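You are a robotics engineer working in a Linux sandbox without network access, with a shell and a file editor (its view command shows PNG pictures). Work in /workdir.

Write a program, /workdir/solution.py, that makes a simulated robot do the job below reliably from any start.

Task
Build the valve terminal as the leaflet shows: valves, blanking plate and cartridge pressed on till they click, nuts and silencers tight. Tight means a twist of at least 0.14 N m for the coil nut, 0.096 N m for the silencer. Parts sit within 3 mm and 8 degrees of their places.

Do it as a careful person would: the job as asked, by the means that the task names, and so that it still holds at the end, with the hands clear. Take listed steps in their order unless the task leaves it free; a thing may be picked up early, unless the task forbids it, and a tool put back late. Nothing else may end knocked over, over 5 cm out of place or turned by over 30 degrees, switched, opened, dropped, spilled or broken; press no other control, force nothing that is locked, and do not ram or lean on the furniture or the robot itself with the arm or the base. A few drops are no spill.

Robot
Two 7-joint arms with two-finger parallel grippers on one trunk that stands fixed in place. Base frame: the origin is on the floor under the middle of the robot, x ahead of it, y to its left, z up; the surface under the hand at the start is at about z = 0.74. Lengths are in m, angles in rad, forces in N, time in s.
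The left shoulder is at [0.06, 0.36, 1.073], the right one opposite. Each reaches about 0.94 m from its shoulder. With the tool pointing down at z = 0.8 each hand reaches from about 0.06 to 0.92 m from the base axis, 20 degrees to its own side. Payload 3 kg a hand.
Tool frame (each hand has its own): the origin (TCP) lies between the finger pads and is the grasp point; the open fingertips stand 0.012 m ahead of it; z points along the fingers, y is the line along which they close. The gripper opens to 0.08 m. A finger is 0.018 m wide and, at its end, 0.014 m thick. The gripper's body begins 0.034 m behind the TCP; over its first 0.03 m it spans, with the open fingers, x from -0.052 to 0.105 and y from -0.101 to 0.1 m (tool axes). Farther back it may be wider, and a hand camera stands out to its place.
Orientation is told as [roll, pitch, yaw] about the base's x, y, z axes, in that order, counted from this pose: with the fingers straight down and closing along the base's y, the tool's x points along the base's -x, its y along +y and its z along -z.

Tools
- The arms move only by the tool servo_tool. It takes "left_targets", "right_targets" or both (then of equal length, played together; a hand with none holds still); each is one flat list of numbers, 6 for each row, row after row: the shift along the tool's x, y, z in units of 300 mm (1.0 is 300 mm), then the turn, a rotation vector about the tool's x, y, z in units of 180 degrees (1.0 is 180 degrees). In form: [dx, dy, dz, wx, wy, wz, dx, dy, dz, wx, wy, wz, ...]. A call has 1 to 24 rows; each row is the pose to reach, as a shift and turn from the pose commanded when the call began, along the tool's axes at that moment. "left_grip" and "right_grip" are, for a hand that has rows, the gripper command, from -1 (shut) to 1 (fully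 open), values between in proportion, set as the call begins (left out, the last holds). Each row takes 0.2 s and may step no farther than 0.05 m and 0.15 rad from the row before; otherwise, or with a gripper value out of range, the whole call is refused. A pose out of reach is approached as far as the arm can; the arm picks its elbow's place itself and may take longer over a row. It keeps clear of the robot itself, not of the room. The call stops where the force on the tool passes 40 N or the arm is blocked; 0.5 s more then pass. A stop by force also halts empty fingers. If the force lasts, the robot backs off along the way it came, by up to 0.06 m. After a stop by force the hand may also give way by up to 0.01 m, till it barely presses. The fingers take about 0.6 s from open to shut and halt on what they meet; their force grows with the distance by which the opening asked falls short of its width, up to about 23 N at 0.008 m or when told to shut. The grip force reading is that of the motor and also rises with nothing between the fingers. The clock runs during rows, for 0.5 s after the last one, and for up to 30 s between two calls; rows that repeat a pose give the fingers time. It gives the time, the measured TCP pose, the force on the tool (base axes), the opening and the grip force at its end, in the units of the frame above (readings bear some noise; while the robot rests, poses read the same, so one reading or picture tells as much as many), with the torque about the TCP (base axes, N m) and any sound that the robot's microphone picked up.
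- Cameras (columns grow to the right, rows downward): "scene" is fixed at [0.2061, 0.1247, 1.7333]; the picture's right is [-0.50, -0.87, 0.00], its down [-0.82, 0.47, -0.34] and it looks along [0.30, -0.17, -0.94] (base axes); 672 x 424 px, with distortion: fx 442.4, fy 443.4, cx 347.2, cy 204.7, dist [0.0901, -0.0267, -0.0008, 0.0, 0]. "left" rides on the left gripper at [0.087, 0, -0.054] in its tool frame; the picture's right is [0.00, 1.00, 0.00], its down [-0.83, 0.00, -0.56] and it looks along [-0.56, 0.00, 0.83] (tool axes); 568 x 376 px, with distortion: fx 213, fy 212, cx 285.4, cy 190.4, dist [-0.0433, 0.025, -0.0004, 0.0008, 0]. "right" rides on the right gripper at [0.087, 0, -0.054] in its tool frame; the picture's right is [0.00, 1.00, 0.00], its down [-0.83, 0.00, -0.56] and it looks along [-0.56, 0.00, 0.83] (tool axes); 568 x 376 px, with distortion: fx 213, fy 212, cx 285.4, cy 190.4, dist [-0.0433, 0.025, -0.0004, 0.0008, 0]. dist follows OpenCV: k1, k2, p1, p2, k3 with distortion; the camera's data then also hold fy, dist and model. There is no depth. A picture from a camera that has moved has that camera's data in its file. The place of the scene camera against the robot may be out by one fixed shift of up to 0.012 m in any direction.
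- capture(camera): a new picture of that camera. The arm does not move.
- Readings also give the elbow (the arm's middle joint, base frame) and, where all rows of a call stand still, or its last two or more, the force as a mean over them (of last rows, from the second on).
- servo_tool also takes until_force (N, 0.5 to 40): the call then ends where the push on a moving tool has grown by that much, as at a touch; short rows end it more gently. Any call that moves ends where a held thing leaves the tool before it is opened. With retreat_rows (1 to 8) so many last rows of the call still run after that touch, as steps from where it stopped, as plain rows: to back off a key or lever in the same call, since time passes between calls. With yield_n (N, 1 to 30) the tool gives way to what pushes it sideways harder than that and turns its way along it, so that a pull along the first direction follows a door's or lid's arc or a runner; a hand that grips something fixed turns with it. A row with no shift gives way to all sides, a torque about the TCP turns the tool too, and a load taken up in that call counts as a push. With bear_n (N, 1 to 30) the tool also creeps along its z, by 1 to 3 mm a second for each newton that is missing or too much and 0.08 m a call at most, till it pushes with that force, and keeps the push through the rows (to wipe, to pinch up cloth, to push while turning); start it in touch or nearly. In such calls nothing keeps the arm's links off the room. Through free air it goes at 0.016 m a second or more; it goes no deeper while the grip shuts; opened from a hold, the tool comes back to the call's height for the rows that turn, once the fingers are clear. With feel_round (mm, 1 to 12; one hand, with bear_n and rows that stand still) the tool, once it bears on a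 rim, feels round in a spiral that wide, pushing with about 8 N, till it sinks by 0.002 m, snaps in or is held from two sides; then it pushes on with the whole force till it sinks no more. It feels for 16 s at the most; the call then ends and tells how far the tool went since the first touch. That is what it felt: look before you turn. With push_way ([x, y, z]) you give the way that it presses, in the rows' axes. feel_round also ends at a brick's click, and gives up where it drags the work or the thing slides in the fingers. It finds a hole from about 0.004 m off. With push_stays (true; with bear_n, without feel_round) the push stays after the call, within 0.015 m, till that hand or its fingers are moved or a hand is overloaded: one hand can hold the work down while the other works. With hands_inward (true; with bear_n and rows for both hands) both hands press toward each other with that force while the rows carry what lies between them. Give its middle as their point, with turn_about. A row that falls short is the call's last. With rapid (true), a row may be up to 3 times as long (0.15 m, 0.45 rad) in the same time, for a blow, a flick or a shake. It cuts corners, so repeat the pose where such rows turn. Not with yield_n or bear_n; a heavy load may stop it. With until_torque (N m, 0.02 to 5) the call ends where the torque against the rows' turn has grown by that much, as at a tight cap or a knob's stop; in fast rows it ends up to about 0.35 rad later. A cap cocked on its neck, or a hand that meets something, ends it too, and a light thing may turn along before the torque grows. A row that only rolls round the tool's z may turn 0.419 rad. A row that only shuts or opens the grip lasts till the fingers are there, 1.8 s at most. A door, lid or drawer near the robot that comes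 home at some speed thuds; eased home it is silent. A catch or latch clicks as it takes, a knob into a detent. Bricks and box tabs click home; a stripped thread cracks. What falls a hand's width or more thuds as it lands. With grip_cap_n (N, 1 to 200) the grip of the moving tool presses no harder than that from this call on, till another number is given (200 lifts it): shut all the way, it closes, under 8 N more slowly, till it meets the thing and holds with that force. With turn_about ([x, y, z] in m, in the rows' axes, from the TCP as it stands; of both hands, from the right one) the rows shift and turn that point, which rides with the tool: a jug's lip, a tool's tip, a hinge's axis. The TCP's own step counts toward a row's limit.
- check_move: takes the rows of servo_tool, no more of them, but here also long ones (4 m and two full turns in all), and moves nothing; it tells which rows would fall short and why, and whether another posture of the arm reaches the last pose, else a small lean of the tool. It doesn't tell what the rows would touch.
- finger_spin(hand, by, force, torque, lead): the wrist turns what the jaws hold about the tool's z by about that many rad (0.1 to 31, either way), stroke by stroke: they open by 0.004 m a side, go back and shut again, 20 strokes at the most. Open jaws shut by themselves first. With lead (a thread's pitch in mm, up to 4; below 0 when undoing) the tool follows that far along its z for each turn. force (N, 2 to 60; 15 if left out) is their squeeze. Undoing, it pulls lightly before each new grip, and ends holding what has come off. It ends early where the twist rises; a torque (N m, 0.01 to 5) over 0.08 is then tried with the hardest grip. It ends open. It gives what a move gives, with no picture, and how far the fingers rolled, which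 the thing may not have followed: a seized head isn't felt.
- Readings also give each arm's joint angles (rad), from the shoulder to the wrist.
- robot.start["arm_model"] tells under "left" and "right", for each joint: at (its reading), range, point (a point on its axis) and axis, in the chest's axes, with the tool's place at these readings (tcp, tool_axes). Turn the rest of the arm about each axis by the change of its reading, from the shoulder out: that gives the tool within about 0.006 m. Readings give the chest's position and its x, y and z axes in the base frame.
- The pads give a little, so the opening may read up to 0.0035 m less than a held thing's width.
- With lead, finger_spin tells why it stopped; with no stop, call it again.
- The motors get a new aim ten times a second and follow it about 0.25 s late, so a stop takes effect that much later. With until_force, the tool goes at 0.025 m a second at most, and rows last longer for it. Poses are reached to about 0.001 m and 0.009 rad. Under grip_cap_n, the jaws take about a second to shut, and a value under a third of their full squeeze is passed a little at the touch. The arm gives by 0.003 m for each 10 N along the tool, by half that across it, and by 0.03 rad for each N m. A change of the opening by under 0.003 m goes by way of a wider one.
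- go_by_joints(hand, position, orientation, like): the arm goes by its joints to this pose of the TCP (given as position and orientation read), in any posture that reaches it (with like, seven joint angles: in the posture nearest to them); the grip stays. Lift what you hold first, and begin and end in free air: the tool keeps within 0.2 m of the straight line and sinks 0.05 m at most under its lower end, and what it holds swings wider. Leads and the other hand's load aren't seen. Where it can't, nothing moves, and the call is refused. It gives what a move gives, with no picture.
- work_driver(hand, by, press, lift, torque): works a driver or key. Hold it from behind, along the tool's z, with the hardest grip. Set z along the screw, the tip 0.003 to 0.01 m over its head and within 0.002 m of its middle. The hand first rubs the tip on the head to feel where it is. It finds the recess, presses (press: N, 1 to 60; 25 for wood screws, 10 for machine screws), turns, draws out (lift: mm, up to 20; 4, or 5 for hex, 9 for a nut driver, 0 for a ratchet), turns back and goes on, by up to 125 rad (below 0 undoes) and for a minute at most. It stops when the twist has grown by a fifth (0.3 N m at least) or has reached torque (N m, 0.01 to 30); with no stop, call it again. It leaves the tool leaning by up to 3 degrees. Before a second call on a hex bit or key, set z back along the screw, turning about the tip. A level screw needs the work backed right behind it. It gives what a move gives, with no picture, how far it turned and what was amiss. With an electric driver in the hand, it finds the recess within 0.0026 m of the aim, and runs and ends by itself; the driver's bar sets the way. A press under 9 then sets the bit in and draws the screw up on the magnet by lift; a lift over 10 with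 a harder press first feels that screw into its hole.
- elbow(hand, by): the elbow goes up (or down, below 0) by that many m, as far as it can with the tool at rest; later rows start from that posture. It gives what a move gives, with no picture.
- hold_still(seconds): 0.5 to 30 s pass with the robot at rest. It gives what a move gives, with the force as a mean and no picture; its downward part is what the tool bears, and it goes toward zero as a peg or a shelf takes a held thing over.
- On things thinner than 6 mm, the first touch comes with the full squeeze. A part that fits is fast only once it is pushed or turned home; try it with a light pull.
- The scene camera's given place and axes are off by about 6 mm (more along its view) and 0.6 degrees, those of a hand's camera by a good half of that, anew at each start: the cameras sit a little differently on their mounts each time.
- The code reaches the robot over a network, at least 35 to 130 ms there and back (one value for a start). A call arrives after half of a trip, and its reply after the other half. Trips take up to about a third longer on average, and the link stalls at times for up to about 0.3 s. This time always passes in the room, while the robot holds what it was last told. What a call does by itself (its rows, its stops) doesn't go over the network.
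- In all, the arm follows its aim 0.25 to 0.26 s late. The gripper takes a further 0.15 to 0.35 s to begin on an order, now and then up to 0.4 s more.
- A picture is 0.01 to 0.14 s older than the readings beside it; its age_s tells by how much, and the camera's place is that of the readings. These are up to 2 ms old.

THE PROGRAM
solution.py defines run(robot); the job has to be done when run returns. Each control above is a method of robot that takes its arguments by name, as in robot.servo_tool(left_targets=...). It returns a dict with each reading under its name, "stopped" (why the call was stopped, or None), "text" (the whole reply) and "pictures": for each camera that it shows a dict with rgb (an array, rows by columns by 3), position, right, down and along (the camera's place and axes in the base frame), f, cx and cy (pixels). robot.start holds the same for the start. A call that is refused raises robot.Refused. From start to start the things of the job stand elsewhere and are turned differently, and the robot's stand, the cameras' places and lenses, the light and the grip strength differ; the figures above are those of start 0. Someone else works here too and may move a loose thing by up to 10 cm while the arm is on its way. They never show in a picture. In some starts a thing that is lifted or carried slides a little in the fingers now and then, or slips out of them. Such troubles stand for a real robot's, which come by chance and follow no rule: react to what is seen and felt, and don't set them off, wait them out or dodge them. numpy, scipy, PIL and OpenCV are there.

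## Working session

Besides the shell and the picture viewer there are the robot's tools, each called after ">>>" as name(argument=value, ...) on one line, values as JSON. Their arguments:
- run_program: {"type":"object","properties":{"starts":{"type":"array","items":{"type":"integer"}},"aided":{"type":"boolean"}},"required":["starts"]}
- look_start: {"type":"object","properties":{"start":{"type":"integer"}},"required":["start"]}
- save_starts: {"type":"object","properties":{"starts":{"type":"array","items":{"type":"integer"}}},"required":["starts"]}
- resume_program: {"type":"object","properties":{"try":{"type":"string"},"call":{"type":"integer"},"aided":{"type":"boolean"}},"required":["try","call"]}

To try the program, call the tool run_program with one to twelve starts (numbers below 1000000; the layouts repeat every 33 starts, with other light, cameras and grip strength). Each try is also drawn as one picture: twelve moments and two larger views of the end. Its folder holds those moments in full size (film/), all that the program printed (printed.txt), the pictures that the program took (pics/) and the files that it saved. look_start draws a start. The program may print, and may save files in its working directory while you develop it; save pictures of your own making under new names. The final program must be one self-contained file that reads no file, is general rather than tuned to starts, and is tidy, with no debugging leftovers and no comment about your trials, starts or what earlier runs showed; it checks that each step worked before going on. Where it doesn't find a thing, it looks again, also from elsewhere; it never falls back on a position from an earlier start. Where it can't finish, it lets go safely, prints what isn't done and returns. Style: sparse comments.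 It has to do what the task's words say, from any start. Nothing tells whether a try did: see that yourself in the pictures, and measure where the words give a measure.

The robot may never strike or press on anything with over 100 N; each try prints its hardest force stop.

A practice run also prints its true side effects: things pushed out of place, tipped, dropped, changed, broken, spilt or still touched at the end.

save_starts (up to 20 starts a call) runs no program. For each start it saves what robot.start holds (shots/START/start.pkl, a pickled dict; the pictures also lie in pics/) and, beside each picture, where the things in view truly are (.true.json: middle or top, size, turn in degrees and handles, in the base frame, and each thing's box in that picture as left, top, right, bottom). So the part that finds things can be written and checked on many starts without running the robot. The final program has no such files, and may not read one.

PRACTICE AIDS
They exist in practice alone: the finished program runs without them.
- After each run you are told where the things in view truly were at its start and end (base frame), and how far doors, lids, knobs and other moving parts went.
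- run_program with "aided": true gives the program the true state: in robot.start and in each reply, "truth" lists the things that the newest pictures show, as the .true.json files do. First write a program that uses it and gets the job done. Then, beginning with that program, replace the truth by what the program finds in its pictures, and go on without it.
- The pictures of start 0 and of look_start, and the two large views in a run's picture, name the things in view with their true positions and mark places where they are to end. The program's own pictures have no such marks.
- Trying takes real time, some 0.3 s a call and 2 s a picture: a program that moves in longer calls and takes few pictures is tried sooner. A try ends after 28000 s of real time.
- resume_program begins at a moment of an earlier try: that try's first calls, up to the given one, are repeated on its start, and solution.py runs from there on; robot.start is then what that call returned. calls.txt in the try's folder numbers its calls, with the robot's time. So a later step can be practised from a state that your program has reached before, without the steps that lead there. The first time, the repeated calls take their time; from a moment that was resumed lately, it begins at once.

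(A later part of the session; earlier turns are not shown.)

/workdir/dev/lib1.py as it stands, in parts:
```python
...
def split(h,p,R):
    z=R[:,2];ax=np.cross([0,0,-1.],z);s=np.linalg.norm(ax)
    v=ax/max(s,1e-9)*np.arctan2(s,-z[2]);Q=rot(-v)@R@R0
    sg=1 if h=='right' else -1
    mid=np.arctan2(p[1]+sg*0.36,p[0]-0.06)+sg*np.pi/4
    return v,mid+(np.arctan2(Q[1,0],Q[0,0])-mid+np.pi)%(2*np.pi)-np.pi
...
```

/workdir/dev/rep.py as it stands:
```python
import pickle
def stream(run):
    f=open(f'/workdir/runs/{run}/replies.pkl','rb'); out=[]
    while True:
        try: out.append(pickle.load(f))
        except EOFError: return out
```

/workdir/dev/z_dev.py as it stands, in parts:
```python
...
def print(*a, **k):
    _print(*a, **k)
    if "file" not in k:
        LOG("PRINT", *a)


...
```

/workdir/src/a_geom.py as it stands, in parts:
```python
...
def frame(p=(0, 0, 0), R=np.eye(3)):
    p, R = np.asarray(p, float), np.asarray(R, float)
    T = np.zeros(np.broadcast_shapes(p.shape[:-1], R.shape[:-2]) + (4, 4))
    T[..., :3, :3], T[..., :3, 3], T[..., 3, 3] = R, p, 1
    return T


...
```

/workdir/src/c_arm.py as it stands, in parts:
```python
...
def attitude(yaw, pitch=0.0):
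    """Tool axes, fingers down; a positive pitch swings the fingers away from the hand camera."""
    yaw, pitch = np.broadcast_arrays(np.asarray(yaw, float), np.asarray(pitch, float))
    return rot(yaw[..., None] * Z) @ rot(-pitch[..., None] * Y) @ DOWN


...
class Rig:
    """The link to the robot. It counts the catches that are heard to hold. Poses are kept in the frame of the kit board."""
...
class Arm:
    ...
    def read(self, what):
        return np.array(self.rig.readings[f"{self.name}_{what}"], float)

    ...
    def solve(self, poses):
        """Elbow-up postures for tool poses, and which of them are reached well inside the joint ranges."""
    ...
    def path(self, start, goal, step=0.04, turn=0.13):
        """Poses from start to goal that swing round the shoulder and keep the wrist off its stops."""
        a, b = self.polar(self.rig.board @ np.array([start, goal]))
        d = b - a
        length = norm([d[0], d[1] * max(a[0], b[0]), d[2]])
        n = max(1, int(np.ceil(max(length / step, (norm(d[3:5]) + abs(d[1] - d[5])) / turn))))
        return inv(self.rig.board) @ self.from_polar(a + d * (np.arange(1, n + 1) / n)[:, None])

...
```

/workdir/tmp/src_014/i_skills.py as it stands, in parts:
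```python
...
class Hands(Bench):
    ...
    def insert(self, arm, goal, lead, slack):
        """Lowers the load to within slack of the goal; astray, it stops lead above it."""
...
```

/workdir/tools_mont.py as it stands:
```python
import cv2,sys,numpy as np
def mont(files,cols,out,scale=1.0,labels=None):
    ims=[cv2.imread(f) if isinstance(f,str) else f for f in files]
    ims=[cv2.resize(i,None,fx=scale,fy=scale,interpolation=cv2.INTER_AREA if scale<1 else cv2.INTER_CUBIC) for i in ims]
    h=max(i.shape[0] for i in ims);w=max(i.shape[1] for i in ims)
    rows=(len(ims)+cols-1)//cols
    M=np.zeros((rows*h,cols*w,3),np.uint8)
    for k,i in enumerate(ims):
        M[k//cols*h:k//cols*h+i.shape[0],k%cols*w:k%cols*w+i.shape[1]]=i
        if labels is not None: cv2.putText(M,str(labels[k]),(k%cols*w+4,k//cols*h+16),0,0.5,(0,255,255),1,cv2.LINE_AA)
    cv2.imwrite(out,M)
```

```bash
cd /workdir; cat src/g_plan.py
```

```text
# ---------------------------------------------------------------- planning

SPARE = 9 * MM
TALLEST = 66 * MM


def cloud(solids, step):
    shape = Shape(solids, 0.7 * step)
    return np.float32(np.vstack([shape.corners, shape.edge[:, 0], shape.skin(step)[0]]))


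PALM = np.vstack([cloud(HOUSING, 11 * MM), cloud([WRIST], 35 * MM)])
FINGER = cloud(JAW, 7 * MM)
KNUCKLES = np.vstack([solid.corners for solid in HOUSING + [WRIST]])


def fingers(*openings):
    return np.float32(np.vstack(jaws(FINGER, *openings)))


def lean_of(tools):
    return np.pi - tilt_of(tools)


def upward(tools):
    """The steepest way up along which the fingers leave a part without touching it."""
    closing = tools[..., :3, 1]
    return unit(Z - closing * closing[..., 2:])


# The point between the pads, how far it lies ahead of the TCP, the width there, the yaws of the hand, and a cost.
# Holds that cost 2 or more only serve to move a part.
ANYHOW, ACROSS, LENGTHWISE, ASKEW, ENDWISE = range(0, 360, 15), (0, 180), (90, 270), (-18, 18, 162, 198), None
HOLDS = {
    **dict.fromkeys(VALVES, [((6, 0, 46), 0, 9, ANYHOW, 0), ((6, 0, 51), 4, 9, ANYHOW, 0.4)]),
    PLATE: [((0, 0, 11), 7, 43.4, LENGTHWISE, 0), ((0, 0, 10), 6, 25.4, ACROSS, 0.2), ((0, 0, 10), 6, 32.5, ASKEW, 3),
            ((0, 0, 7.8), 4, 15.6, ENDWISE, 2)],
    COIL: [((0, 0, 22), 6, 25.2, ACROSS, 0), ((0, 0, 26), 8, 25.2, ACROSS, 0.4), ((0, 0, 15), 3, 25.2, ACROSS, 0.5),
           ((7, 0, 18), 7, 45.2, LENGTHWISE, 1), ((0, 0, 25), 7, 32.3, ASKEW, 3), ((0, 0, 15.8), 3, 31.6, ENDWISE, 2)],
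    NUT: [((0, 0, 6.5), 8, 21.2, ANYHOW, 0), ((0, 0, 8.5), 8, 21.2, ANYHOW, 0.5), ((0, 0, 6), 6, 12, ENDWISE, 2)],
    CARTRIDGE: [((0, 0, 25), 8, 15.6, ANYHOW, 0), ((0, 0, 18), 6, 15.6, ANYHOW, 0.3), ((0, 0, 15.3), 7, 30.6, ENDWISE, 2)],
    SILENCER: [((0, 0, 29), 7, 14.6, ANYHOW, 0), ((0, 0, 16), 7, 18.6, ANYHOW, 0.3), ((0, 0, 18.2), 6, 36.5, ENDWISE, 2)],
}
TEETER = {**dict.fromkeys(VALVES, 16), PLATE: 28, COIL: 20, NUT: 28, CARTRIDGE: 8, SILENCER: 8}


@functools.cache
def grips(kind):
    """Tool poses in the part's frame that touch it with the pads alone: poses, widths, costs, which are makeshift."""
    if kind in VALVES[1:]:
        return grips(VALVES[0])
    rows, palm = [], PALM[norm(PALM, axis=1) < 65 * MM]
    for point, depth, width, yaws, cost in HOLDS[kind]:
        yaw, pitch = (a.ravel() * DEG for a in np.meshgrid(yaws or ACROSS, np.arange(-24, 24) * 7.5))
        axes = attitude(yaw, pitch) if yaws else rot(90 * DEG * X) @ attitude(yaw, pitch)
        for seat, extra in (((0, 0, depth), 0), ((0, 0, 9), 0.6), ((4.5, 0, 8), 1), ((-4.5, 0, 8), 1)):
            tools = frame(np.array(point) * MM, axes) @ frame(-np.array(seat) * MM)
            hand = np.vstack([palm, fingers((width + 5) * MM)])[::2]
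            gaps = np.array([kind.shape.gap(apply(tool, hand)).min() for tool in tools])
            rows += [(tool, width * MM, cost + extra, extra > 0 or cost >= 2) for tool in tools[gaps > MM]]
    return [np.array(column) for column in zip(*rows)]


class Room:
    """The heights that the hand has to clear: the kit, and a funnel for what stands round the board, wider with daring."""

    def __init__(self, parts, daring=0):
        self.relief = Relief(parts)
        x, y = (corner + np.arange(n) * MM for corner, n in zip(Relief.CORNER, self.relief.map.shape[::-1]))
        back, side = x - 0.155 - 0.015 * daring, abs(y)[:, None] - 0.323
        behind = np.where(back > 0, np.minimum(1.9 * back, 0.27), -1)
        beside = np.where((side > 0) & (x > -0.205), 0.053 + (2 * (side - 0.02 * daring)).clip(0, 0.1), -1)
        self.maps = [np.maximum(self.relief.map, np.float32(np.maximum(behind, beside)))]
        for size in (5, 7, 11):
            self.maps.append(cv2.dilate(self.maps[-1], cv2.getStructuringElement(cv2.MORPH_ELLIPSE, (size, size))))

    def crowding(self, tools, width):
        """A cost for how near things come to the hand, open or shut on that width; inf where they touch it."""
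        points = np.vstack([fingers(width, width + SPARE), PALM])
        palm = points[:, 2] < -33 * MM
        costs = np.zeros(len(tools))
        for i in range(0, len(tools), 200):
            P = apply(np.float32(tools[i:i + 200]), points)
            cells = self.relief.cell(P)
            for heights, extra, cost in zip(self.maps[1:], (1, 2.5, 5), (np.inf, 1.2, 0.4)):
                costs[i:i + 200][(P[..., 2] - lookup(heights, cells) < (1.4 + extra * palm) * MM).any(-1)] += cost
        return costs

    def ceiling(self, tools, points):
        """The height of the TCP at which these points of the hand pass well over everything."""
        P = apply(np.float32(tools), np.float32(points))
        ground = np.maximum(lookup(self.maps[-1], self.relief.cell(P)), TALLEST)
        return float((tools[:, 2, 3] + (ground + 10 * MM - P[..., 2]).max(-1)).max())


def strain(arm, tools):
    """A cost for holding the tool at these poses and rising from them; inf where the arm can't."""
    if not len(tools):
        return np.zeros(0)
    fine = arm.solve(np.concatenate([tools, shifted(tools, 0.06 * Z)]))[1].reshape(2, -1).all(0)
    P = apply(tools, KNUCKLES)
    for other in arm.rig.arms.values():
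        fine &= norm((P - apply(inv(arm.rig.board), other.shoulder))[..., :2], axis=-1).min(-1) > 0.13
        if other is not arm:
            fine &= norm((P - other.berth[:3, 3])[..., :2], axis=-1).min(-1) > 0.17
    radius = arm.polar(arm.rig.board @ tools)[:, 0]
    return np.where(fine, (radius / 0.85) ** 4 + (lean_of(tools) / (50 * DEG)) ** 2, np.inf)


class Plan:
    """A part, how an arm takes it and where it puts it; then is the cost of fitting it from there, if it is only put down."""

    def __init__(self, cost, arm, part, grip, width, goal):
        self.cost, self.arm, self.part, self.grip, self.width, self.goal = cost, arm, part, grip, width, goal
        self.then = None


def crowding(room, tools, widths):
    costs = np.zeros(len(tools))
    for width in np.unique(widths):
        costs[widths == width] = room.crowding(tools[widths == width], width)
    return costs


def takings(part, room, arms, pitch=np.pi):
    """For each arm, the grips by which it can take the part: their poses, widths and costs, cheapest first."""
    poses, widths, costs, makeshift = grips(part.kind)
    tools = part.pose @ poses
    tips = apply(tools, np.array([(x, y, 12) for x in (-9, 9) for y in (-1, 1)]) * MM)
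    keep = (lean_of(poses) <= pitch) & (lean_of(tools) < 66 * DEG) & (abs(tools[:, 2, 1]) < 0.7)
    keep &= (tips[..., 2] > room.relief.height(tips)).all(-1) & (~makeshift | (pitch > 30 * DEG))
    poses, widths, tools = poses[keep], widths[keep], tools[keep]
    costs = costs[keep] + 3 * tools[:, 2, 1] ** 2 + crowding(room, tools, widths)
    for failure in part.failures:
        costs += 4 * np.exp(-norm(difference(tools, failure)[:, 3:], axis=1) ** 2 / 0.3)
    slanted = np.isfinite(costs) & (abs(tools[:, 2, 1]) > 0.05)
    costs[slanted] += np.where(np.isinf(crowding(room, shifted(tools[slanted], 0.02 * upward(tools[slanted])), widths[slanted])), np.inf, 0)
    keep = np.isfinite(costs)
    for arm in arms:
        total = costs[keep] + strain(arm, tools[keep])
        order = np.argsort(total)[:np.isfinite(total).sum()]
        if len(order):
            yield arm, poses[keep][order], widths[keep][order], total[order]


def plan_fit(part, goal, room, arms):
    """The best way to take an upright part straight to its place, or None."""
    if tilt_of(part.pose) > 3 * DEG:
        return None
    plans = []
    for arm, poses, widths, costs in takings(part, room, arms, 23 * DEG):
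        goals = np.tile(goal, (len(poses), 1, 1))
        if part.kind.round:
            yaws = np.arctan2(-poses[:, 0, 1], poses[:, 1, 1])
            alike = np.unique(np.round(np.c_[poses[:, 2], widths], 4) + 0.0, axis=0, return_index=True)[1]
            i, spin = (a.ravel() for a in np.meshgrid(alike, np.array(ANYHOW) * DEG))
            poses, widths, costs, goals = poses[i], widths[i], costs[i], goal @ frame(R=rot((spin - yaws[i])[:, None] * Z))
        tools = goals @ poses
        costs = costs + crowding(room, tools, widths) + 4 * lean_of(poses)
        keep = np.isfinite(costs)
        costs[keep] += strain(arm, tools[keep])
        rolls = [arm.polar(arm.rig.board @ T)[:, 5] for T in (part.pose @ poses, tools)]
        costs += 0.04 * abs(rolls[1] - rolls[0]) + 0.3 * rolls[1] * (part.kind is NUT) + 0.3 * (arm is not arms[0])
        k = costs.argmin()
        plans.append(Plan(costs[k], arm, part, poses[k], widths[k], goals[k]))
    return min((plan for plan in plans if np.isfinite(plan.cost)), key=lambda plan: plan.cost, default=None)


def clearings(room, near, shun=(), count=10):
    """Free places on the board, spread out, and their costs: they lie near some points and away from others."""
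    bare = np.uint8(abs(room.relief.map) < MM / 2)
    xs, ys = np.arange(BOARD_X[0] + 35, -75, 10) * MM, np.arange(BOARD_Y[0] + 40, BOARD_Y[1] - 39, 10) * MM
    spots = np.stack(np.broadcast_arrays(xs[:, None], ys, 0), -1).reshape(-1, 3)
    free = lookup(cv2.distanceTransform(bare, cv2.DIST_L2, 3), room.relief.cell(spots)) * MM
    costs = 40 * (0.06 - free).clip(0) + 300 * (0.03 - free).clip(0) + sum(2 * norm(spots - p, axis=1) for p in near)
    costs += sum(60 * (0.16 - norm(spots - p, axis=1)).clip(0) for p in shun)
    chosen = []
    for k in np.argsort(costs):
        if len(chosen) < count and free[k] > 0.022 and (norm(spots[chosen] - spots[k], axis=1) > 0.05).all():
            chosen.append(k)
    return spots[chosen], costs[chosen]


def plan_rests(part, places, room, arms):
    """Ways to take a part and stand it on one of the places (or at least lay it there), best first."""
    kind, (spots, spot_costs), plans = part.kind, places, []
    leans = np.r_[np.array([0, 0.5, -0.5, 1, -1]) * TEETER[kind], 90, -90, 0] * DEG
    lying = abs(tilt_of(part.pose) - 90 * DEG) < 25 * DEG
    for arm, poses, widths, costs in takings(part, room, arms):
        alike = np.unique(np.round(np.c_[poses[:, 2], widths, poses[:, 0, 1] * (not kind.round)], 4) + 0.0, axis=0, return_index=True)[1]
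        i, k = (a.ravel() for a in np.meshgrid(alike, range(len(leans))))
        rests = frame(R=rot(poses[i, :3, 1] * leans[k, None]))
        rests[k == 7, :3, :3] = part.pose[:3, :3]
        rests[:, 2, 3] = -apply(rests, kind.shape.corners)[..., 2].min(-1)
        tools = rests @ poses[i]
        total = costs[i] + np.array([0, 0.7, 0.7, 1.8, 1.8, 8, 8, 7.5 if lying else np.inf])[k] + (lean_of(tools) / (50 * DEG)) ** 2
        total[(abs(poses[i, 2, 1]) > 0.5) & (k != 7)] = np.inf
        total[apply(tools, np.vstack([KNUCKLES, FINGER]))[..., 2].min(-1) < 2.6 * MM] = np.inf
        best = np.argsort(total)[:min(8, np.isfinite(total).sum())]
        n, s, yaw = (a.ravel() for a in np.meshgrid(best, range(len(spots)), np.arange(0, 360, 30) * DEG))
        goals = frame(spots[s], rot(yaw[:, None] * Z)) @ frame(-apply(rests[n], kind.core[None])[:, 0] * [1, 1, 0]) @ rests[n]
        tools = goals @ poses[i[n]]
        total = total[n] + spot_costs[s] + crowding(room, tools, widths[i[n]]) + 0.3 * (arm is not arms[0])
        keep = np.isfinite(total)
        total[keep] += strain(arm, tools[keep]) + 0.1 * norm(rotvec(goals[keep, :3, :3]), axis=1) * (not kind.round)
        plans += [Plan(total[m], arm, part, poses[i[n[m]]], widths[i[n[m]]], goals[m]) for m in np.flatnonzero(np.isfinite(total))]
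    return sorted(plans, key=lambda plan: plan.cost)


def at_rest(kind, pose):
    """Where a part that is let go at this pose comes to rest."""
    if tilt_of(pose) > 45 * DEG:
        return pose
    corners = apply(pose, kind.shape.corners)
    pivot = kind.shape.corners[corners[:, 2] < corners[:, 2].min() + 0.3 * MM].mean(0)
    return nudge(pose, np.r_[0, 0, 0, swing(pose[:3, 2], Z)], pivot)


def twirl(tool, axis, angles):
    """The tool turned clockwise round the upright line through axis."""
    return frame(axis, rot(-np.asarray(angles)[..., None] * Z)) @ frame(-axis) @ tool


def plan_stroke(axis, width, room, arms):
    """The arm, first tool pose and angle of the best stroke for turning a part that is held at the point axis."""
    step, best = 0.1, (0.0, None, None, 0.0)
    angles = np.arange(-25, 26) * step
    for pitch in (0, 8, -8, 14, -14, 21, -21):
        for arm in arms:
            tool = frame(axis, attitude(0, pitch * DEG)) @ frame(-8 * MM * Z) @ frame(-abs(pitch) * 0.1 * MM * Z)
            roll = arm.polar(arm.rig.board @ frame(axis, attitude(0)))[5]
            tools = twirl(tool, axis, arm.sense * arm.range[6].mean() - roll + angles)
            fine = (room.crowding(tools, width) < 1) & np.isfinite(strain(arm, tools))
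            ends = np.flatnonzero(np.diff(np.r_[0, fine, 0])).reshape(-1, 2)
            for first, last in ends:
                angle = (last - 1 - first) * step
                pace = angle / (3.5 + angle * (3 if pitch else 1) + 0.05 * abs(pitch)) * (1 if arm is arms[0] else 0.8)
                if pace > best[0]:
                    best = pace, arm, tools[first], angle
        if best[3] > 2.5:
            break
    return best[1:]
```

```bash
cd /workdir; cat > dev/t_post.py <<'E'
import sys, numpy as np
exec(open('dev/rep.py').read())
for run in sys.argv[1:]:
    s=stream(run); out=run
    for h in ('left','right'):
        q=np.array([r[h+'_joint angles'] for n,k,r in s[1:] if not isinstance(r,str)])
        out+='  %s q3 %.1f..%.1f q1 %.1f..%.1f >1.2: %d'%(h,q[:,2].min(),q[:,2].max(),q[:,0].min(),q[:,0].max(),(abs(q[:,2])>1.2).sum())
    print(out)
E
python3 dev/t_post.py $(ls runs | grep -E "^01[45]"); python3 -c "
import numpy as np
exec(open('dev/rep.py').read())
for run in ('015_start18','015_start7'):
  s=stream(run); print(run); last=0
  for i in range(1,330):
    n,k,r=s[i]; q=r['right_joint angles']
    if abs(q[2]-last)>0.3: print(i,len(k.get('right_targets',[]))//6,s[i-1][2]['right_position'],s[i-1][2]['right_joint angles'][:4],'->',r['right_position'],r['right_orientation'],q[:4])
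    last=q[2]
"
```

```text
015_start18Traceback (most recent call last):
  File "/workdir/dev/t_post.py", line 6, in <module>
    q=np.array([r[h+'_joint angles'] for n,k,r in s[1:] if not isinstance(r,str)])
                ~^^^^^^^^^^^^^^^^^^^
KeyError: 'left_joint angles'
Traceback (most recent call last):
  File "<string>", line 7, in <module>
    n,k,r=s[i]; q=r['right_joint angles']
                  ~^^^^^^^^^^^^^^^^^^^^^^
KeyError: 'right_joint angles'
```

```bash
cd /workdir; sed -i "s/if not isinstance(r,str)\])/if not isinstance(r,str) and h+'_joint angles' in r])/" dev/t_post.py; python3 dev/t_post.py $(ls runs | grep -E "^01[45]"); python3 -c "
import numpy as np
exec(open('dev/rep.py').read())
for run in ('015_start18','015_start7'):
  s=stream(run); print(run); last=0; p=None
  for i in range(1,330):
    n,k,r=s[i]
    if 'right_position' not in r: continue
    q=r['right_joint angles']
    if p and abs(q[2]-last)>0.3: print(i,len(k.get('right_targets',[]))//6,p['right_position'],p['right_joint angles'][:4],'->',r['right_position'],r['right_orientation'],q[:4])
    last=q[2]; p=r
"
```

```text
014_start25  left q3 0.1..2.6 q1 -2.4..0.2 >1.2: 343  right q3 -0.2..1.1 q1 -0.9..0.7 >1.2: 0
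014_start27  left q3 0.1..2.1 q1 -2.0..0.5 >1.2: 5  right q3 -1.0..0.7 q1 -0.3..1.3 >1.2: 0
015_start1  left q3 0.1..2.7 q1 -2.4..0.2 >1.2: 366  right q3 -0.2..1.0 q1 -1.0..0.6 >1.2: 0
015_start14  left q3 0.1..2.8 q1 -2.5..0.1 >1.2: 273  right q3 -0.2..2.6 q1 -2.3..0.4 >1.2: 289
015_start18  left q3 0.1..1.0 q1 -0.7..0.4 >1.2: 0  right q3 -2.2..-0.1 q1 -0.1..2.9 >1.2: 349
015_start21  left q3 0.1..0.9 q1 -1.2..0.2 >1.2: 0  right q3 -0.2..0.8 q1 -0.5..0.3 >1.2: 0
015_start23  left q3 0.1..2.5 q1 -2.2..0.4 >1.2: 288  right q3 -0.7..0.8 q1 -0.7..1.1 >1.2: 0
015_start25  left q3 0.1..2.5 q1 -2.4..0.2 >1.2: 363  right q3 -0.2..1.1 q1 -1.0..0.6 >1.2: 0
015_start3  left q3 0.0..2.7 q1 -2.4..0.4 >1.2: 261  right q3 -0.9..0.6 q1 -0.5..1.2 >1.2: 0
015_start4  left q3 -0.4..1.1 q1 -0.4..1.1 >1.2: 0  right q3 -0.2..1.2 q1 -0.9..0.8 >1.2: 0
015_start5  left q3 0.0..2.6 q1 -2.5..0.5 >1.2: 74  right q3 -1.2..0.7 q1 -0.5..1.3 >1.2: 1
015_start6  left q3 -0.4..1.0 q1 -1.1..0.9 >1.2: 0  right q3 -1.0..0.6 q1 -0.1..1.5 >1.2: 0
015_start7  left q3 0.1..2.4 q1 -2.3..0.5 >1.2: 336  right q3 -2.5..0.7 q1 -0.8..2.9 >1.2: 264
015_start8  left q3 -0.3..1.1 q1 -1.3..0.6 >1.2: 0  right q3 -0.2..2.5 q1 -2.5..0.3 >1.2: 357
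015_start18
23 16 [0.6527, -0.2051, 0.9074] [0.93, 0.522, -0.761, 1.969] -> [0.5344, 0.1162, 0.8365] [0.0, 0.0, 1.864] [0.881, 0.677, -0.106, 1.716]
78 23 [0.4666, -0.0049, 0.7635] [1.204, 0.606, -0.4, 2.253] -> [0.4742, -0.568, 1.1483] [-0.002, 0.003, 0.005] [0.67, -0.565, -0.941, 2.169]
93 21 [0.4745, -0.5677, 1.1481] [0.667, -0.564, -0.939, 2.169] -> [0.5541, -0.0429, 0.8376] [0.005, -0.131, 1.567] [2.71, -0.805, -2.155, 2.068]
121 14 [0.5733, -0.1695, 0.776] [2.55, -0.864, -2.234, 2.11] -> [0.7158, -0.0197, 0.8884] [-0.007, 0.002, 3.091] [2.857, -1.55, -1.545, 1.271]
297 10 [0.5653, -0.0187, 0.7768] [2.67, -1.349, -1.906, 1.855] -> [0.7088, -0.0148, 0.8895] [-0.002, 0.0, 0.0] [2.859, -1.501, -1.597, 1.286]
015_start7
33 7 [0.4693, -0.0496, 0.8359] [0.728, 0.319, -0.073, 2.351] -> [0.4034, 0.133, 0.8392] [0.0, -0.005, 2.042] [0.696, 0.515, 0.265, 2.023]
52 17 [0.3271, -0.1401, 0.7596] [0.979, 0.328, -0.094, 2.754] -> [0.4625, -0.2425, 0.8755] [0.005, -0.642, 2.098] [1.782, -0.834, -1.791, 2.491]
57 18 [0.4605, -0.2436, 0.8575] [1.819, -0.864, -1.848, 2.482] -> [0.4598, -0.2451, 0.8369] [0.0, 0.0, -1.321] [2.529, -0.187, -2.325, 2.662]
62 14 [0.46, -0.2459, 0.794] [2.688, -0.342, -2.543, 2.611] -> [0.6197, -0.0629, 0.866] [0.001, -0.009, 1.309] [2.723, -0.89, -2.101, 1.836]
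72 12 [0.619, -0.0642, 0.8727] [2.709, -0.887, -2.08, 1.84] -> [0.434, -0.1263, 0.8356] [-0.007, -0.002, -2.534] [2.211, -0.988, -1.778, 2.475]
88 11 [0.3917, -0.2071, 0.8381] [1.939, -0.353, -1.784, 2.81] -> [0.3947, -0.2042, 0.7915] [-0.005, -0.129, 0.843] [2.344, -0.468, -2.232, 2.7]
128 12 [0.6184, -0.0154, 0.8724] [2.801, -0.984, -2.042, 1.733] -> [0.4051, -0.3067, 0.8357] [0.004, -0.002, 0.902] [1.545, -0.826, -1.679, 2.759]
147 14 [0.5908, -0.3122, 0.7725] [2.304, -0.806, -2.283, 2.168] -> [0.624, -0.1159, 0.8847] [-0.002, -0.006, 1.566] [2.475, -1.042, -1.868, 1.892]
183 15 [0.619, -0.0148, 0.8639] [2.705, -1.267, -1.808, 1.698] -> [0.6189, -0.0149, 0.8629] [0.0, 0.005, -0.977] [2.876, -0.908, -2.166, 1.733]
187 15 [0.6189, -0.0149, 0.8639] [2.857, -0.932, -2.133, 1.731] -> [0.6194, -0.0165, 0.859] [0.0, 0.002, -2.442] [2.697, -1.302, -1.791, 1.7]
192 15 [0.6197, -0.015, 0.8594] [2.702, -1.3, -1.792, 1.696] -> [0.6189, -0.0159, 0.8584] [0.007, 0.004, -1.005] [2.868, -0.92, -2.159, 1.74]
194 15 [0.619, -0.015, 0.8592] [2.859, -0.937, -2.138, 1.735] -> [0.6185, -0.0151, 0.8575] [-0.004, -0.004, -2.451] [2.702, -1.307, -1.791, 1.696]
199 15 [0.6183, -0.0142, 0.8589] [2.7, -1.302, -1.789, 1.7] -> [0.6187, -0.015, 0.858] [0.003, -0.002, -1.002] [2.871, -0.925, -2.155, 1.735]
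201 15 [0.6187, -0.015, 0.8582] [2.857, -0.942, -2.135, 1.733] -> [0.6185, -0.0146, 0.8589] [-0.002, 0.0, -2.45] [2.7, -1.306, -1.789, 1.696]
206 15 [0.6192, -0.0154, 0.8587] [2.7, -1.306, -1.789, 1.696] -> [0.619, -0.0155, 0.8578] [0.001, 0.004, -1.005] [2.871, -0.922, -2.161, 1.735]
208 15 [0.619, -0.0157, 0.8578] [2.855, -0.944, -2.136, 1.731] -> [0.6187, -0.0153, 0.8597] [0.001, 0.001, -2.445] [2.7, -1.302, -1.787, 1.7]
213 15 [0.6187, -0.0153, 0.8597] [2.7, -1.304, -1.789, 1.696] -> [0.619, -0.0158, 0.8588] [-0.004, 0.001, -1.004] [2.875, -0.922, -2.161, 1.731]
215 15 [0.6192, -0.016, 0.8588] [2.857, -0.942, -2.135, 1.73] -> [0.618, -0.0131, 0.8582] [-0.003, -0.002, -2.44] [2.705, -1.307, -1.789, 1.693]
220 15 [0.6184, -0.0148, 0.8593] [2.702, -1.306, -1.789, 1.696] -> [0.6192, -0.0152, 0.8584] [-0.002, 0.002, -1.005] [2.876, -0.922, -2.162, 1.731]
222 15 [0.6193, -0.0153, 0.8584] [2.859, -0.949, -2.131, 1.723] -> [0.6184, -0.0155, 0.8594] [0.0, 0.003, -2.445] [2.695, -1.304, -1.789, 1.705]
227 15 [0.6194, -0.0142, 0.8601] [2.707, -1.3, -1.791, 1.693] -> [0.6193, -0.0154, 0.859] [0.002, 0.0, -0.998] [2.871, -0.923, -2.157, 1.733]
229 15 [0.6202, -0.0154, 0.8592] [2.861, -0.942, -2.136, 1.726] -> [0.6179, -0.0142, 0.8591] [-0.002, 0.0, -2.447] [2.702, -1.304, -1.789, 1.698]
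258 19 [0.5047, 0.0231, 0.7629] [2.819, -1.182, -2.049, 1.939] -> [0.6175, -0.067, 0.8749] [0.0, -0.009, -2.364] [2.546, -1.337, -1.703, 1.803]
263 15 [0.6188, -0.066, 0.8643] [2.548, -1.351, -1.721, 1.799] -> [0.6195, -0.0663, 0.863] [0.002, 0.002, -0.981] [2.695, -0.93, -2.063, 1.834]
268 15 [0.619, -0.0647, 0.8591] [2.564, -1.307, -1.763, 1.799] -> [0.6189, -0.0654, 0.8581] [-0.004, 0.007, -1.143] [2.831, -0.785, -2.257, 1.852]
270 15 [0.6192, -0.0646, 0.8578] [2.857, -0.766, -2.288, 1.852] -> [0.6195, -0.0651, 0.8583] [0.005, 0.002, -2.518] [2.576, -1.243, -1.81, 1.805]
275 15 [0.6197, -0.0648, 0.859] [2.574, -1.248, -1.806, 1.801] -> [0.6194, -0.0654, 0.8579] [-0.001, 0.007, -1.143] [2.827, -0.789, -2.253, 1.85]
277 15 [0.6196, -0.0656, 0.858] [2.855, -0.764, -2.29, 1.854] -> [0.6193, -0.0639, 0.8592] [0.005, 0.0, -2.511] [2.58, -1.244, -1.808, 1.801]
279 15 [0.6191, -0.0651, 0.8594] [2.573, -1.248, -1.805, 1.803] -> [0.6189, -0.065, 0.8588] [-0.005, 0.002, -1.143] [2.836, -0.78, -2.26, 1.85]
281 15 [0.6191, -0.0657, 0.8586] [2.857, -0.761, -2.29, 1.854] -> [0.6191, -0.0651, 0.8596] [0.002, 0.0, -2.513] [2.574, -1.244, -1.806, 1.805]
282 15 [0.6191, -0.0651, 0.8596] [2.574, -1.244, -1.806, 1.805] -> [0.6192, -0.0657, 0.8587] [0.0, 0.005, -1.141] [2.827, -0.782, -2.255, 1.855]
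284 15 [0.6195, -0.0652, 0.8592] [2.855, -0.761, -2.29, 1.855] -> [0.6192, -0.0647, 0.8601] [0.002, 0.0, -2.52] [2.576, -1.243, -1.806, 1.803]
289 15 [0.6201, -0.0646, 0.8587] [2.578, -1.246, -1.808, 1.798] -> [0.62, -0.0649, 0.858] [-0.009, 0.009, -1.147] [2.831, -0.792, -2.253, 1.841]
291 15 [0.6201, -0.0654, 0.8581] [2.859, -0.763, -2.293, 1.854] -> [0.6187, -0.0646, 0.8587] [-0.002, 0.001, -2.518] [2.573, -1.248, -1.805, 1.806]
296 15 [0.6197, -0.0656, 0.8589] [2.574, -1.251, -1.805, 1.798] -> [0.6195, -0.0655, 0.8578] [0.0, 0.005, -1.145] [2.838, -0.78, -2.265, 1.852]
298 15 [0.6195, -0.0655, 0.8578] [2.854, -0.766, -2.288, 1.854] -> [0.6191, -0.0653, 0.8586] [-0.002, 0.003, -2.516] [2.573, -1.246, -1.806, 1.806]
```

```bash
cd /workdir; python3 - <<'E'
import glob, json, numpy as np
rows=[]
for f in sorted(glob.glob('shots/*/pics/*scene.true.json')):
    d=json.load(open(f)); th=d if isinstance(d,list) else d.get('things',d)
    m=[t for t in th if 'manifold' in t['name']]
    top=max(((t.get('centre') or t.get('top'))[2]+(t['size'][2]/2 if 'size' in t and 'centre' in t else 0),t['name']) for t in th if t.get('centre') or t.get('top'))
    rows.append((f.split('/')[1],m[0]['centre'][:2] if m else None,round(top[0],2),top[1]))
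print(rows[:40])
E
python3 - <<'E'
import pickle,numpy as np,sys
sys.path.insert(0,'/workdir')
src=''.join(open(f'/workdir/src/{n}.py').read() for n in ('a_geom','b_kit','c_arm'))
exec(src)
class R: start=pickle.load(open('/workdir/shots/18/start.pkl','rb'))
rig=Rig(R); a=rig.arms['right']
for z in (1.05,1.1,1.148):
  print(z,[(r,round(a.solve(frame([0.06+r,-0.36,z],attitude(0))[None])[0][0][1],2)) for r in (0.45,0.5,0.54,0.58,0.62)])
print(a.shoulder)
E
```

```text
[('0', [0.641, 0.01], 0.81, 'yellow valve'), ('1', [0.741, 0.01], 0.81, 'yellow valve'), ('10', [0.641, 0.06], 0.81, 'yellow valve'), ('11', [0.691, -0.14], 0.81, 'yellow valve'), ('12', [0.641, 0.01], 0.81, 'red valve'), ('13', [0.641, 0.01], 0.81, 'yellow valve'), ('14', [0.691, 0.06], 0.81, 'green valve'), ('15', [0.591, -0.09], 0.81, 'yellow valve'), ('16', [0.641, -0.14], 0.81, 'yellow valve'), ('17', None, 0.81, 'yellow valve'), ('18', None, 0.81, 'yellow valve'), ('19', [0.741, -0.14], 0.81, 'yellow valve'), ('2', None, 0.81, 'yellow valve'), ('20', [0.691, -0.09], 0.81, 'yellow valve'), ('21', None, 0.81, 'yellow valve'), ('22', [0.641, -0.09], 0.81, 'yellow valve'), ('23', [0.641, -0.04], 0.81, 'yellow valve'), ('24', [0.691, -0.09], 0.81, 'yellow valve'), ('25', [0.691, 0.01], 0.81, 'yellow valve'), ('26', [0.691, -0.04], 0.81, 'yellow valve'), ('27', [0.591, -0.09], 0.81, 'yellow valve'), ('28', [0.641, 0.01], 0.81, 'red valve'), ('29', [0.591, -0.04], 0.81, 'yellow valve'), ('3', [0.691, -0.04], 0.81, 'yellow valve'), ('30', None, 0.81, 'yellow valve'), ('31', [0.691, 0.01], 0.81, 'yellow valve'), ('32', [0.591, -0.14], 0.81, 'yellow valve'), ('33', [0.641, 0.01], 0.81, 'yellow valve'), ('34', [0.741, 0.01], 0.81, 'yellow valve'), ('35', [0.541, -0.09], 0.81, 'yellow valve'), ('36', None, 0.81, 'yellow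 valve'), ('37', None, 1.01, 'valve kit leaflet'), ('38', None, 0.81, 'red valve'), ('39', [0.691, 0.01], 0.81, 'yellow valve'), ('4', [0.491, -0.04], 0.81, 'yellow valve'), ('5', [0.741, -0.09], 0.81, 'red valve'), ('6', [0.691, 0.01], 0.81, 'yellow valve'), ('7', [0.591, -0.09], 0.81, 'red valve'), ('8', [0.791, 0.01], 0.81, 'yellow valve'), ('9', [0.741, 0.01], 0.81, 'yellow valve')]
1.05 [(0.45, np.float64(-0.27)), (0.5, np.float64(-0.12)), (0.54, np.float64(-0.0)), (0.58, np.float64(0.11)), (0.62, np.float64(0.23))]
1.1 [(0.45, np.float64(-0.32)), (0.5, np.float64(-0.16)), (0.54, np.float64(-0.04)), (0.58, np.float64(0.08)), (0.62, np.float64(0.2))]
1.148 [(0.45, np.float64(-0.34)), (0.5, np.float64(-0.19)), (0.54, np.float64(-0.07)), (0.58, np.float64(0.06)), (0.62, np.float64(0.19))]
[ 0.060044   -0.35987597  1.0731    ]
```

```bash
cd /workdir; python3 -c "
from tools_mont import mont
import glob
f=[glob.glob(f'shots/{s}/pics/*scene.png')[0] for s in (4,35,7,15,32,8,2,17,30,11,16,29)]
mont(f,4,'tmp/m.png',0.6,[x.split('/')[1] for x in f])"
```

```text
(no output)
```

View /workdir/tmp/m.png

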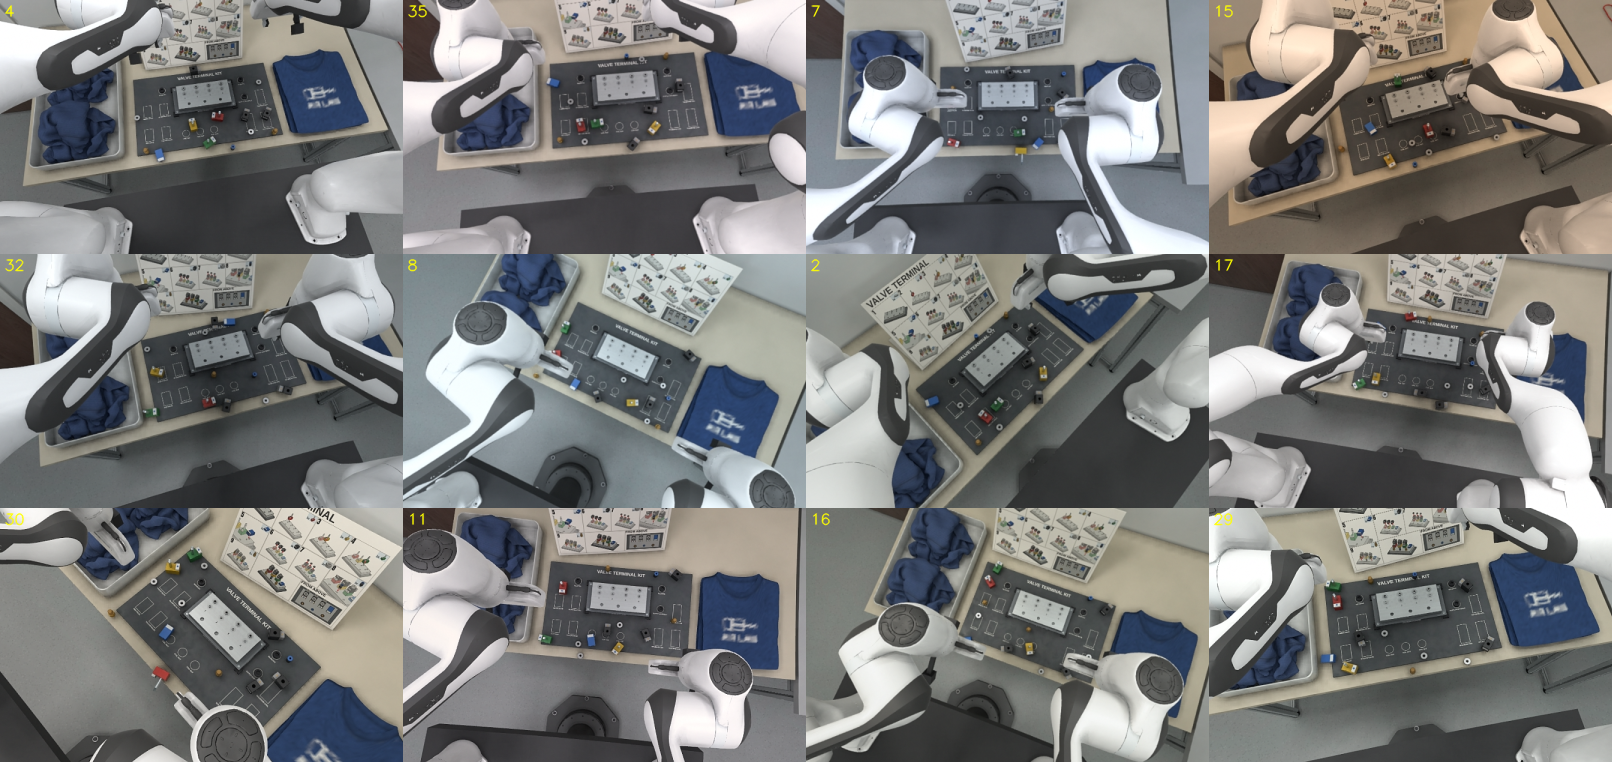

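```bash
cd /workdir; python3 - <<'E'
import numpy as np
exec(open('dev/rep.py').read())
for run in ('015_start1','015_start3','015_start6','015_start7','015_start8','015_start14'):
    s=stream(run); out=run
    for h in ('left','right'):
        T=np.array([r[h+'_ft_torque']+r[h+'_wrist_force'] for n,k,r in s[1:] if not isinstance(r,str) and h+'_ft_torque' in r and r[h+'_finger_force']<1 and h+'_targets' in k and k.get('rapid')])
        out+='  %s n%d tz %.3f±%.3f fz %.2f'%(h,len(T),T[:,2].mean(),T[:,2].std(),T[:,5].mean())
    print(out)
E
cat dev/t_fake.py | head -70; cat dev/build.sh
```

```text
015_start1  left n77 tz -0.005±0.018 fz 0.01  right n48 tz -0.002±0.021 fz -0.02
015_start3  left n66 tz -0.002±0.021 fz -0.03  right n73 tz -0.003±0.019 fz -0.05
015_start6  left n102 tz -0.000±0.022 fz 0.05  right n79 tz -0.001±0.020 fz 0.03
015_start7  left n11 tz -0.002±0.016 fz -0.13  right n124 tz -0.001±0.022 fz 0.04
015_start8  left n107 tz -0.003±0.019 fz -0.03  right n90 tz -0.001±0.019 fz -0.05
015_start14  left n46 tz -0.004±0.023 fz -0.05  right n75 tz -0.002±0.019 fz -0.09
"""Smoke test: recorded tour, then a kinematic stand-in with a crude world."""
import sys,inspect,time
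exec(open('/workdir/dev/replay.py').read())
from scipy.spatial.transform import Rotation
src=open(sys.argv[1] if len(sys.argv)>1 else '/workdir/solution.py').read()
if 'import pickle, time, traceback' in src: src=src[:src.index('import pickle, time, traceback')]
def log(*a):
    if a[0] in('plan','screwed','prod'): print(*['%.2f'%x if isinstance(x,float) else x for x in a])
ns={'LOG':log,'TRUTH':lambda *a:None}; exec(compile(src,'sol','exec'),ns)
np.set_printoptions(precision=1,suppress=True)
frame,rot,DOWN=ns['frame'],ns['rot'],ns['DOWN']
class Fake(Replay):
    def __getattr__(s,name):
        def call(**k):
            if 'state' not in s.__dict__: s.state=dict(s.start,pictures={}); s.caps=[x[2] for x in s.s[1:] if x[0]=='capture']
            if name=='capture' and s.k<10:
                s.pic=r=s.caps[s.k]
                for p in r['pictures'].values(): p['rgb']=cv2.imread(s.pics[s.k])[...,::-1].copy()
                s.k+=1; return r
            s.i+=1; st=s.state; stack=[f.function for f in inspect.stack(0)]
            if name=='capture':
                h=k['camera'];T=pose(st,h)@ns['CAMERA'];p=dict(next(iter(s.pic['pictures'].values())))
                p.update(rgb=np.full_like(p['rgb'],90),position=T[:3,3],right=T[:3,0],down=T[:3,1],along=T[:3,2])
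                return dict(stopped=None,text='',pictures={h:p})
            h='left' if 'left_targets' in k else 'right'; rows=np.reshape(k[h+'_targets'],(-1,6)); assert len(rows)<=24
            P=frame(rows[:,:3]*.3,rot(rows[:,3:]*np.pi)); D=np.linalg.inv(np.concatenate([[np.eye(4)],P[:-1]]))@P
            w=ns['rotvec'](D[:,:3,:3]); m=3 if k.get('rapid') else 1
            assert (np.linalg.norm(D[:,:3,3],axis=1)<=.05*m).all(),stack
            assert ((np.linalg.norm(w,axis=1)<=.15*m)|((np.linalg.norm(w[:,:2],axis=1)<1e-3)&(abs(w[:,2])<.419))).all(),(stack,w)
            T=pose(st,h)@P[-1]; st[h+'_position']=T[:3,3]; st[h+'_orientation']=Rotation.from_matrix(T[:3,:3]@DOWN).as_euler('xyz')
            st['text']='';st['stopped']=None; st[h+'_wrist_force']=[0,0,-2*('holds_fast' in stack)+30*('press' in stack)]; st.pop(h+'_mean force',None)
            if h+'_grip' in k:
                st[h+'_width']=(k[h+'_grip']+1)*.04
                if k[h+'_grip']==-1 and 'prod' not in stack: st[h+'_width']=next((f.frame.f_locals['plan'].width for f in inspect.stack(0) if f.function in('take','mount')),.02)
            if 'press' in stack and 'snap_on' in stack and len(rows)==3: st['text']='heard: snap'
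            if k.get('until_torque',0)>.1: st['stopped']='the torque grew'
            return dict(st)
        return call
def pose(st,h): return frame(st[h+'_position'],Rotation.from_euler('xyz',st[h+'_orientation']).as_matrix()@DOWN)
ns['Hands'].confirm=lambda *a:True
r=Fake('014_start27',10**6); ns['run'](r); print(r.i,'calls',time.process_time())
#!/bin/bash
cd /workdir
if [ "$1" = final ]; then python3 dev/strip.py; else cat src/*.py dev/z_dev.py > solution.py; fi
python3 -m py_compile solution.py && wc -l solution.py
```

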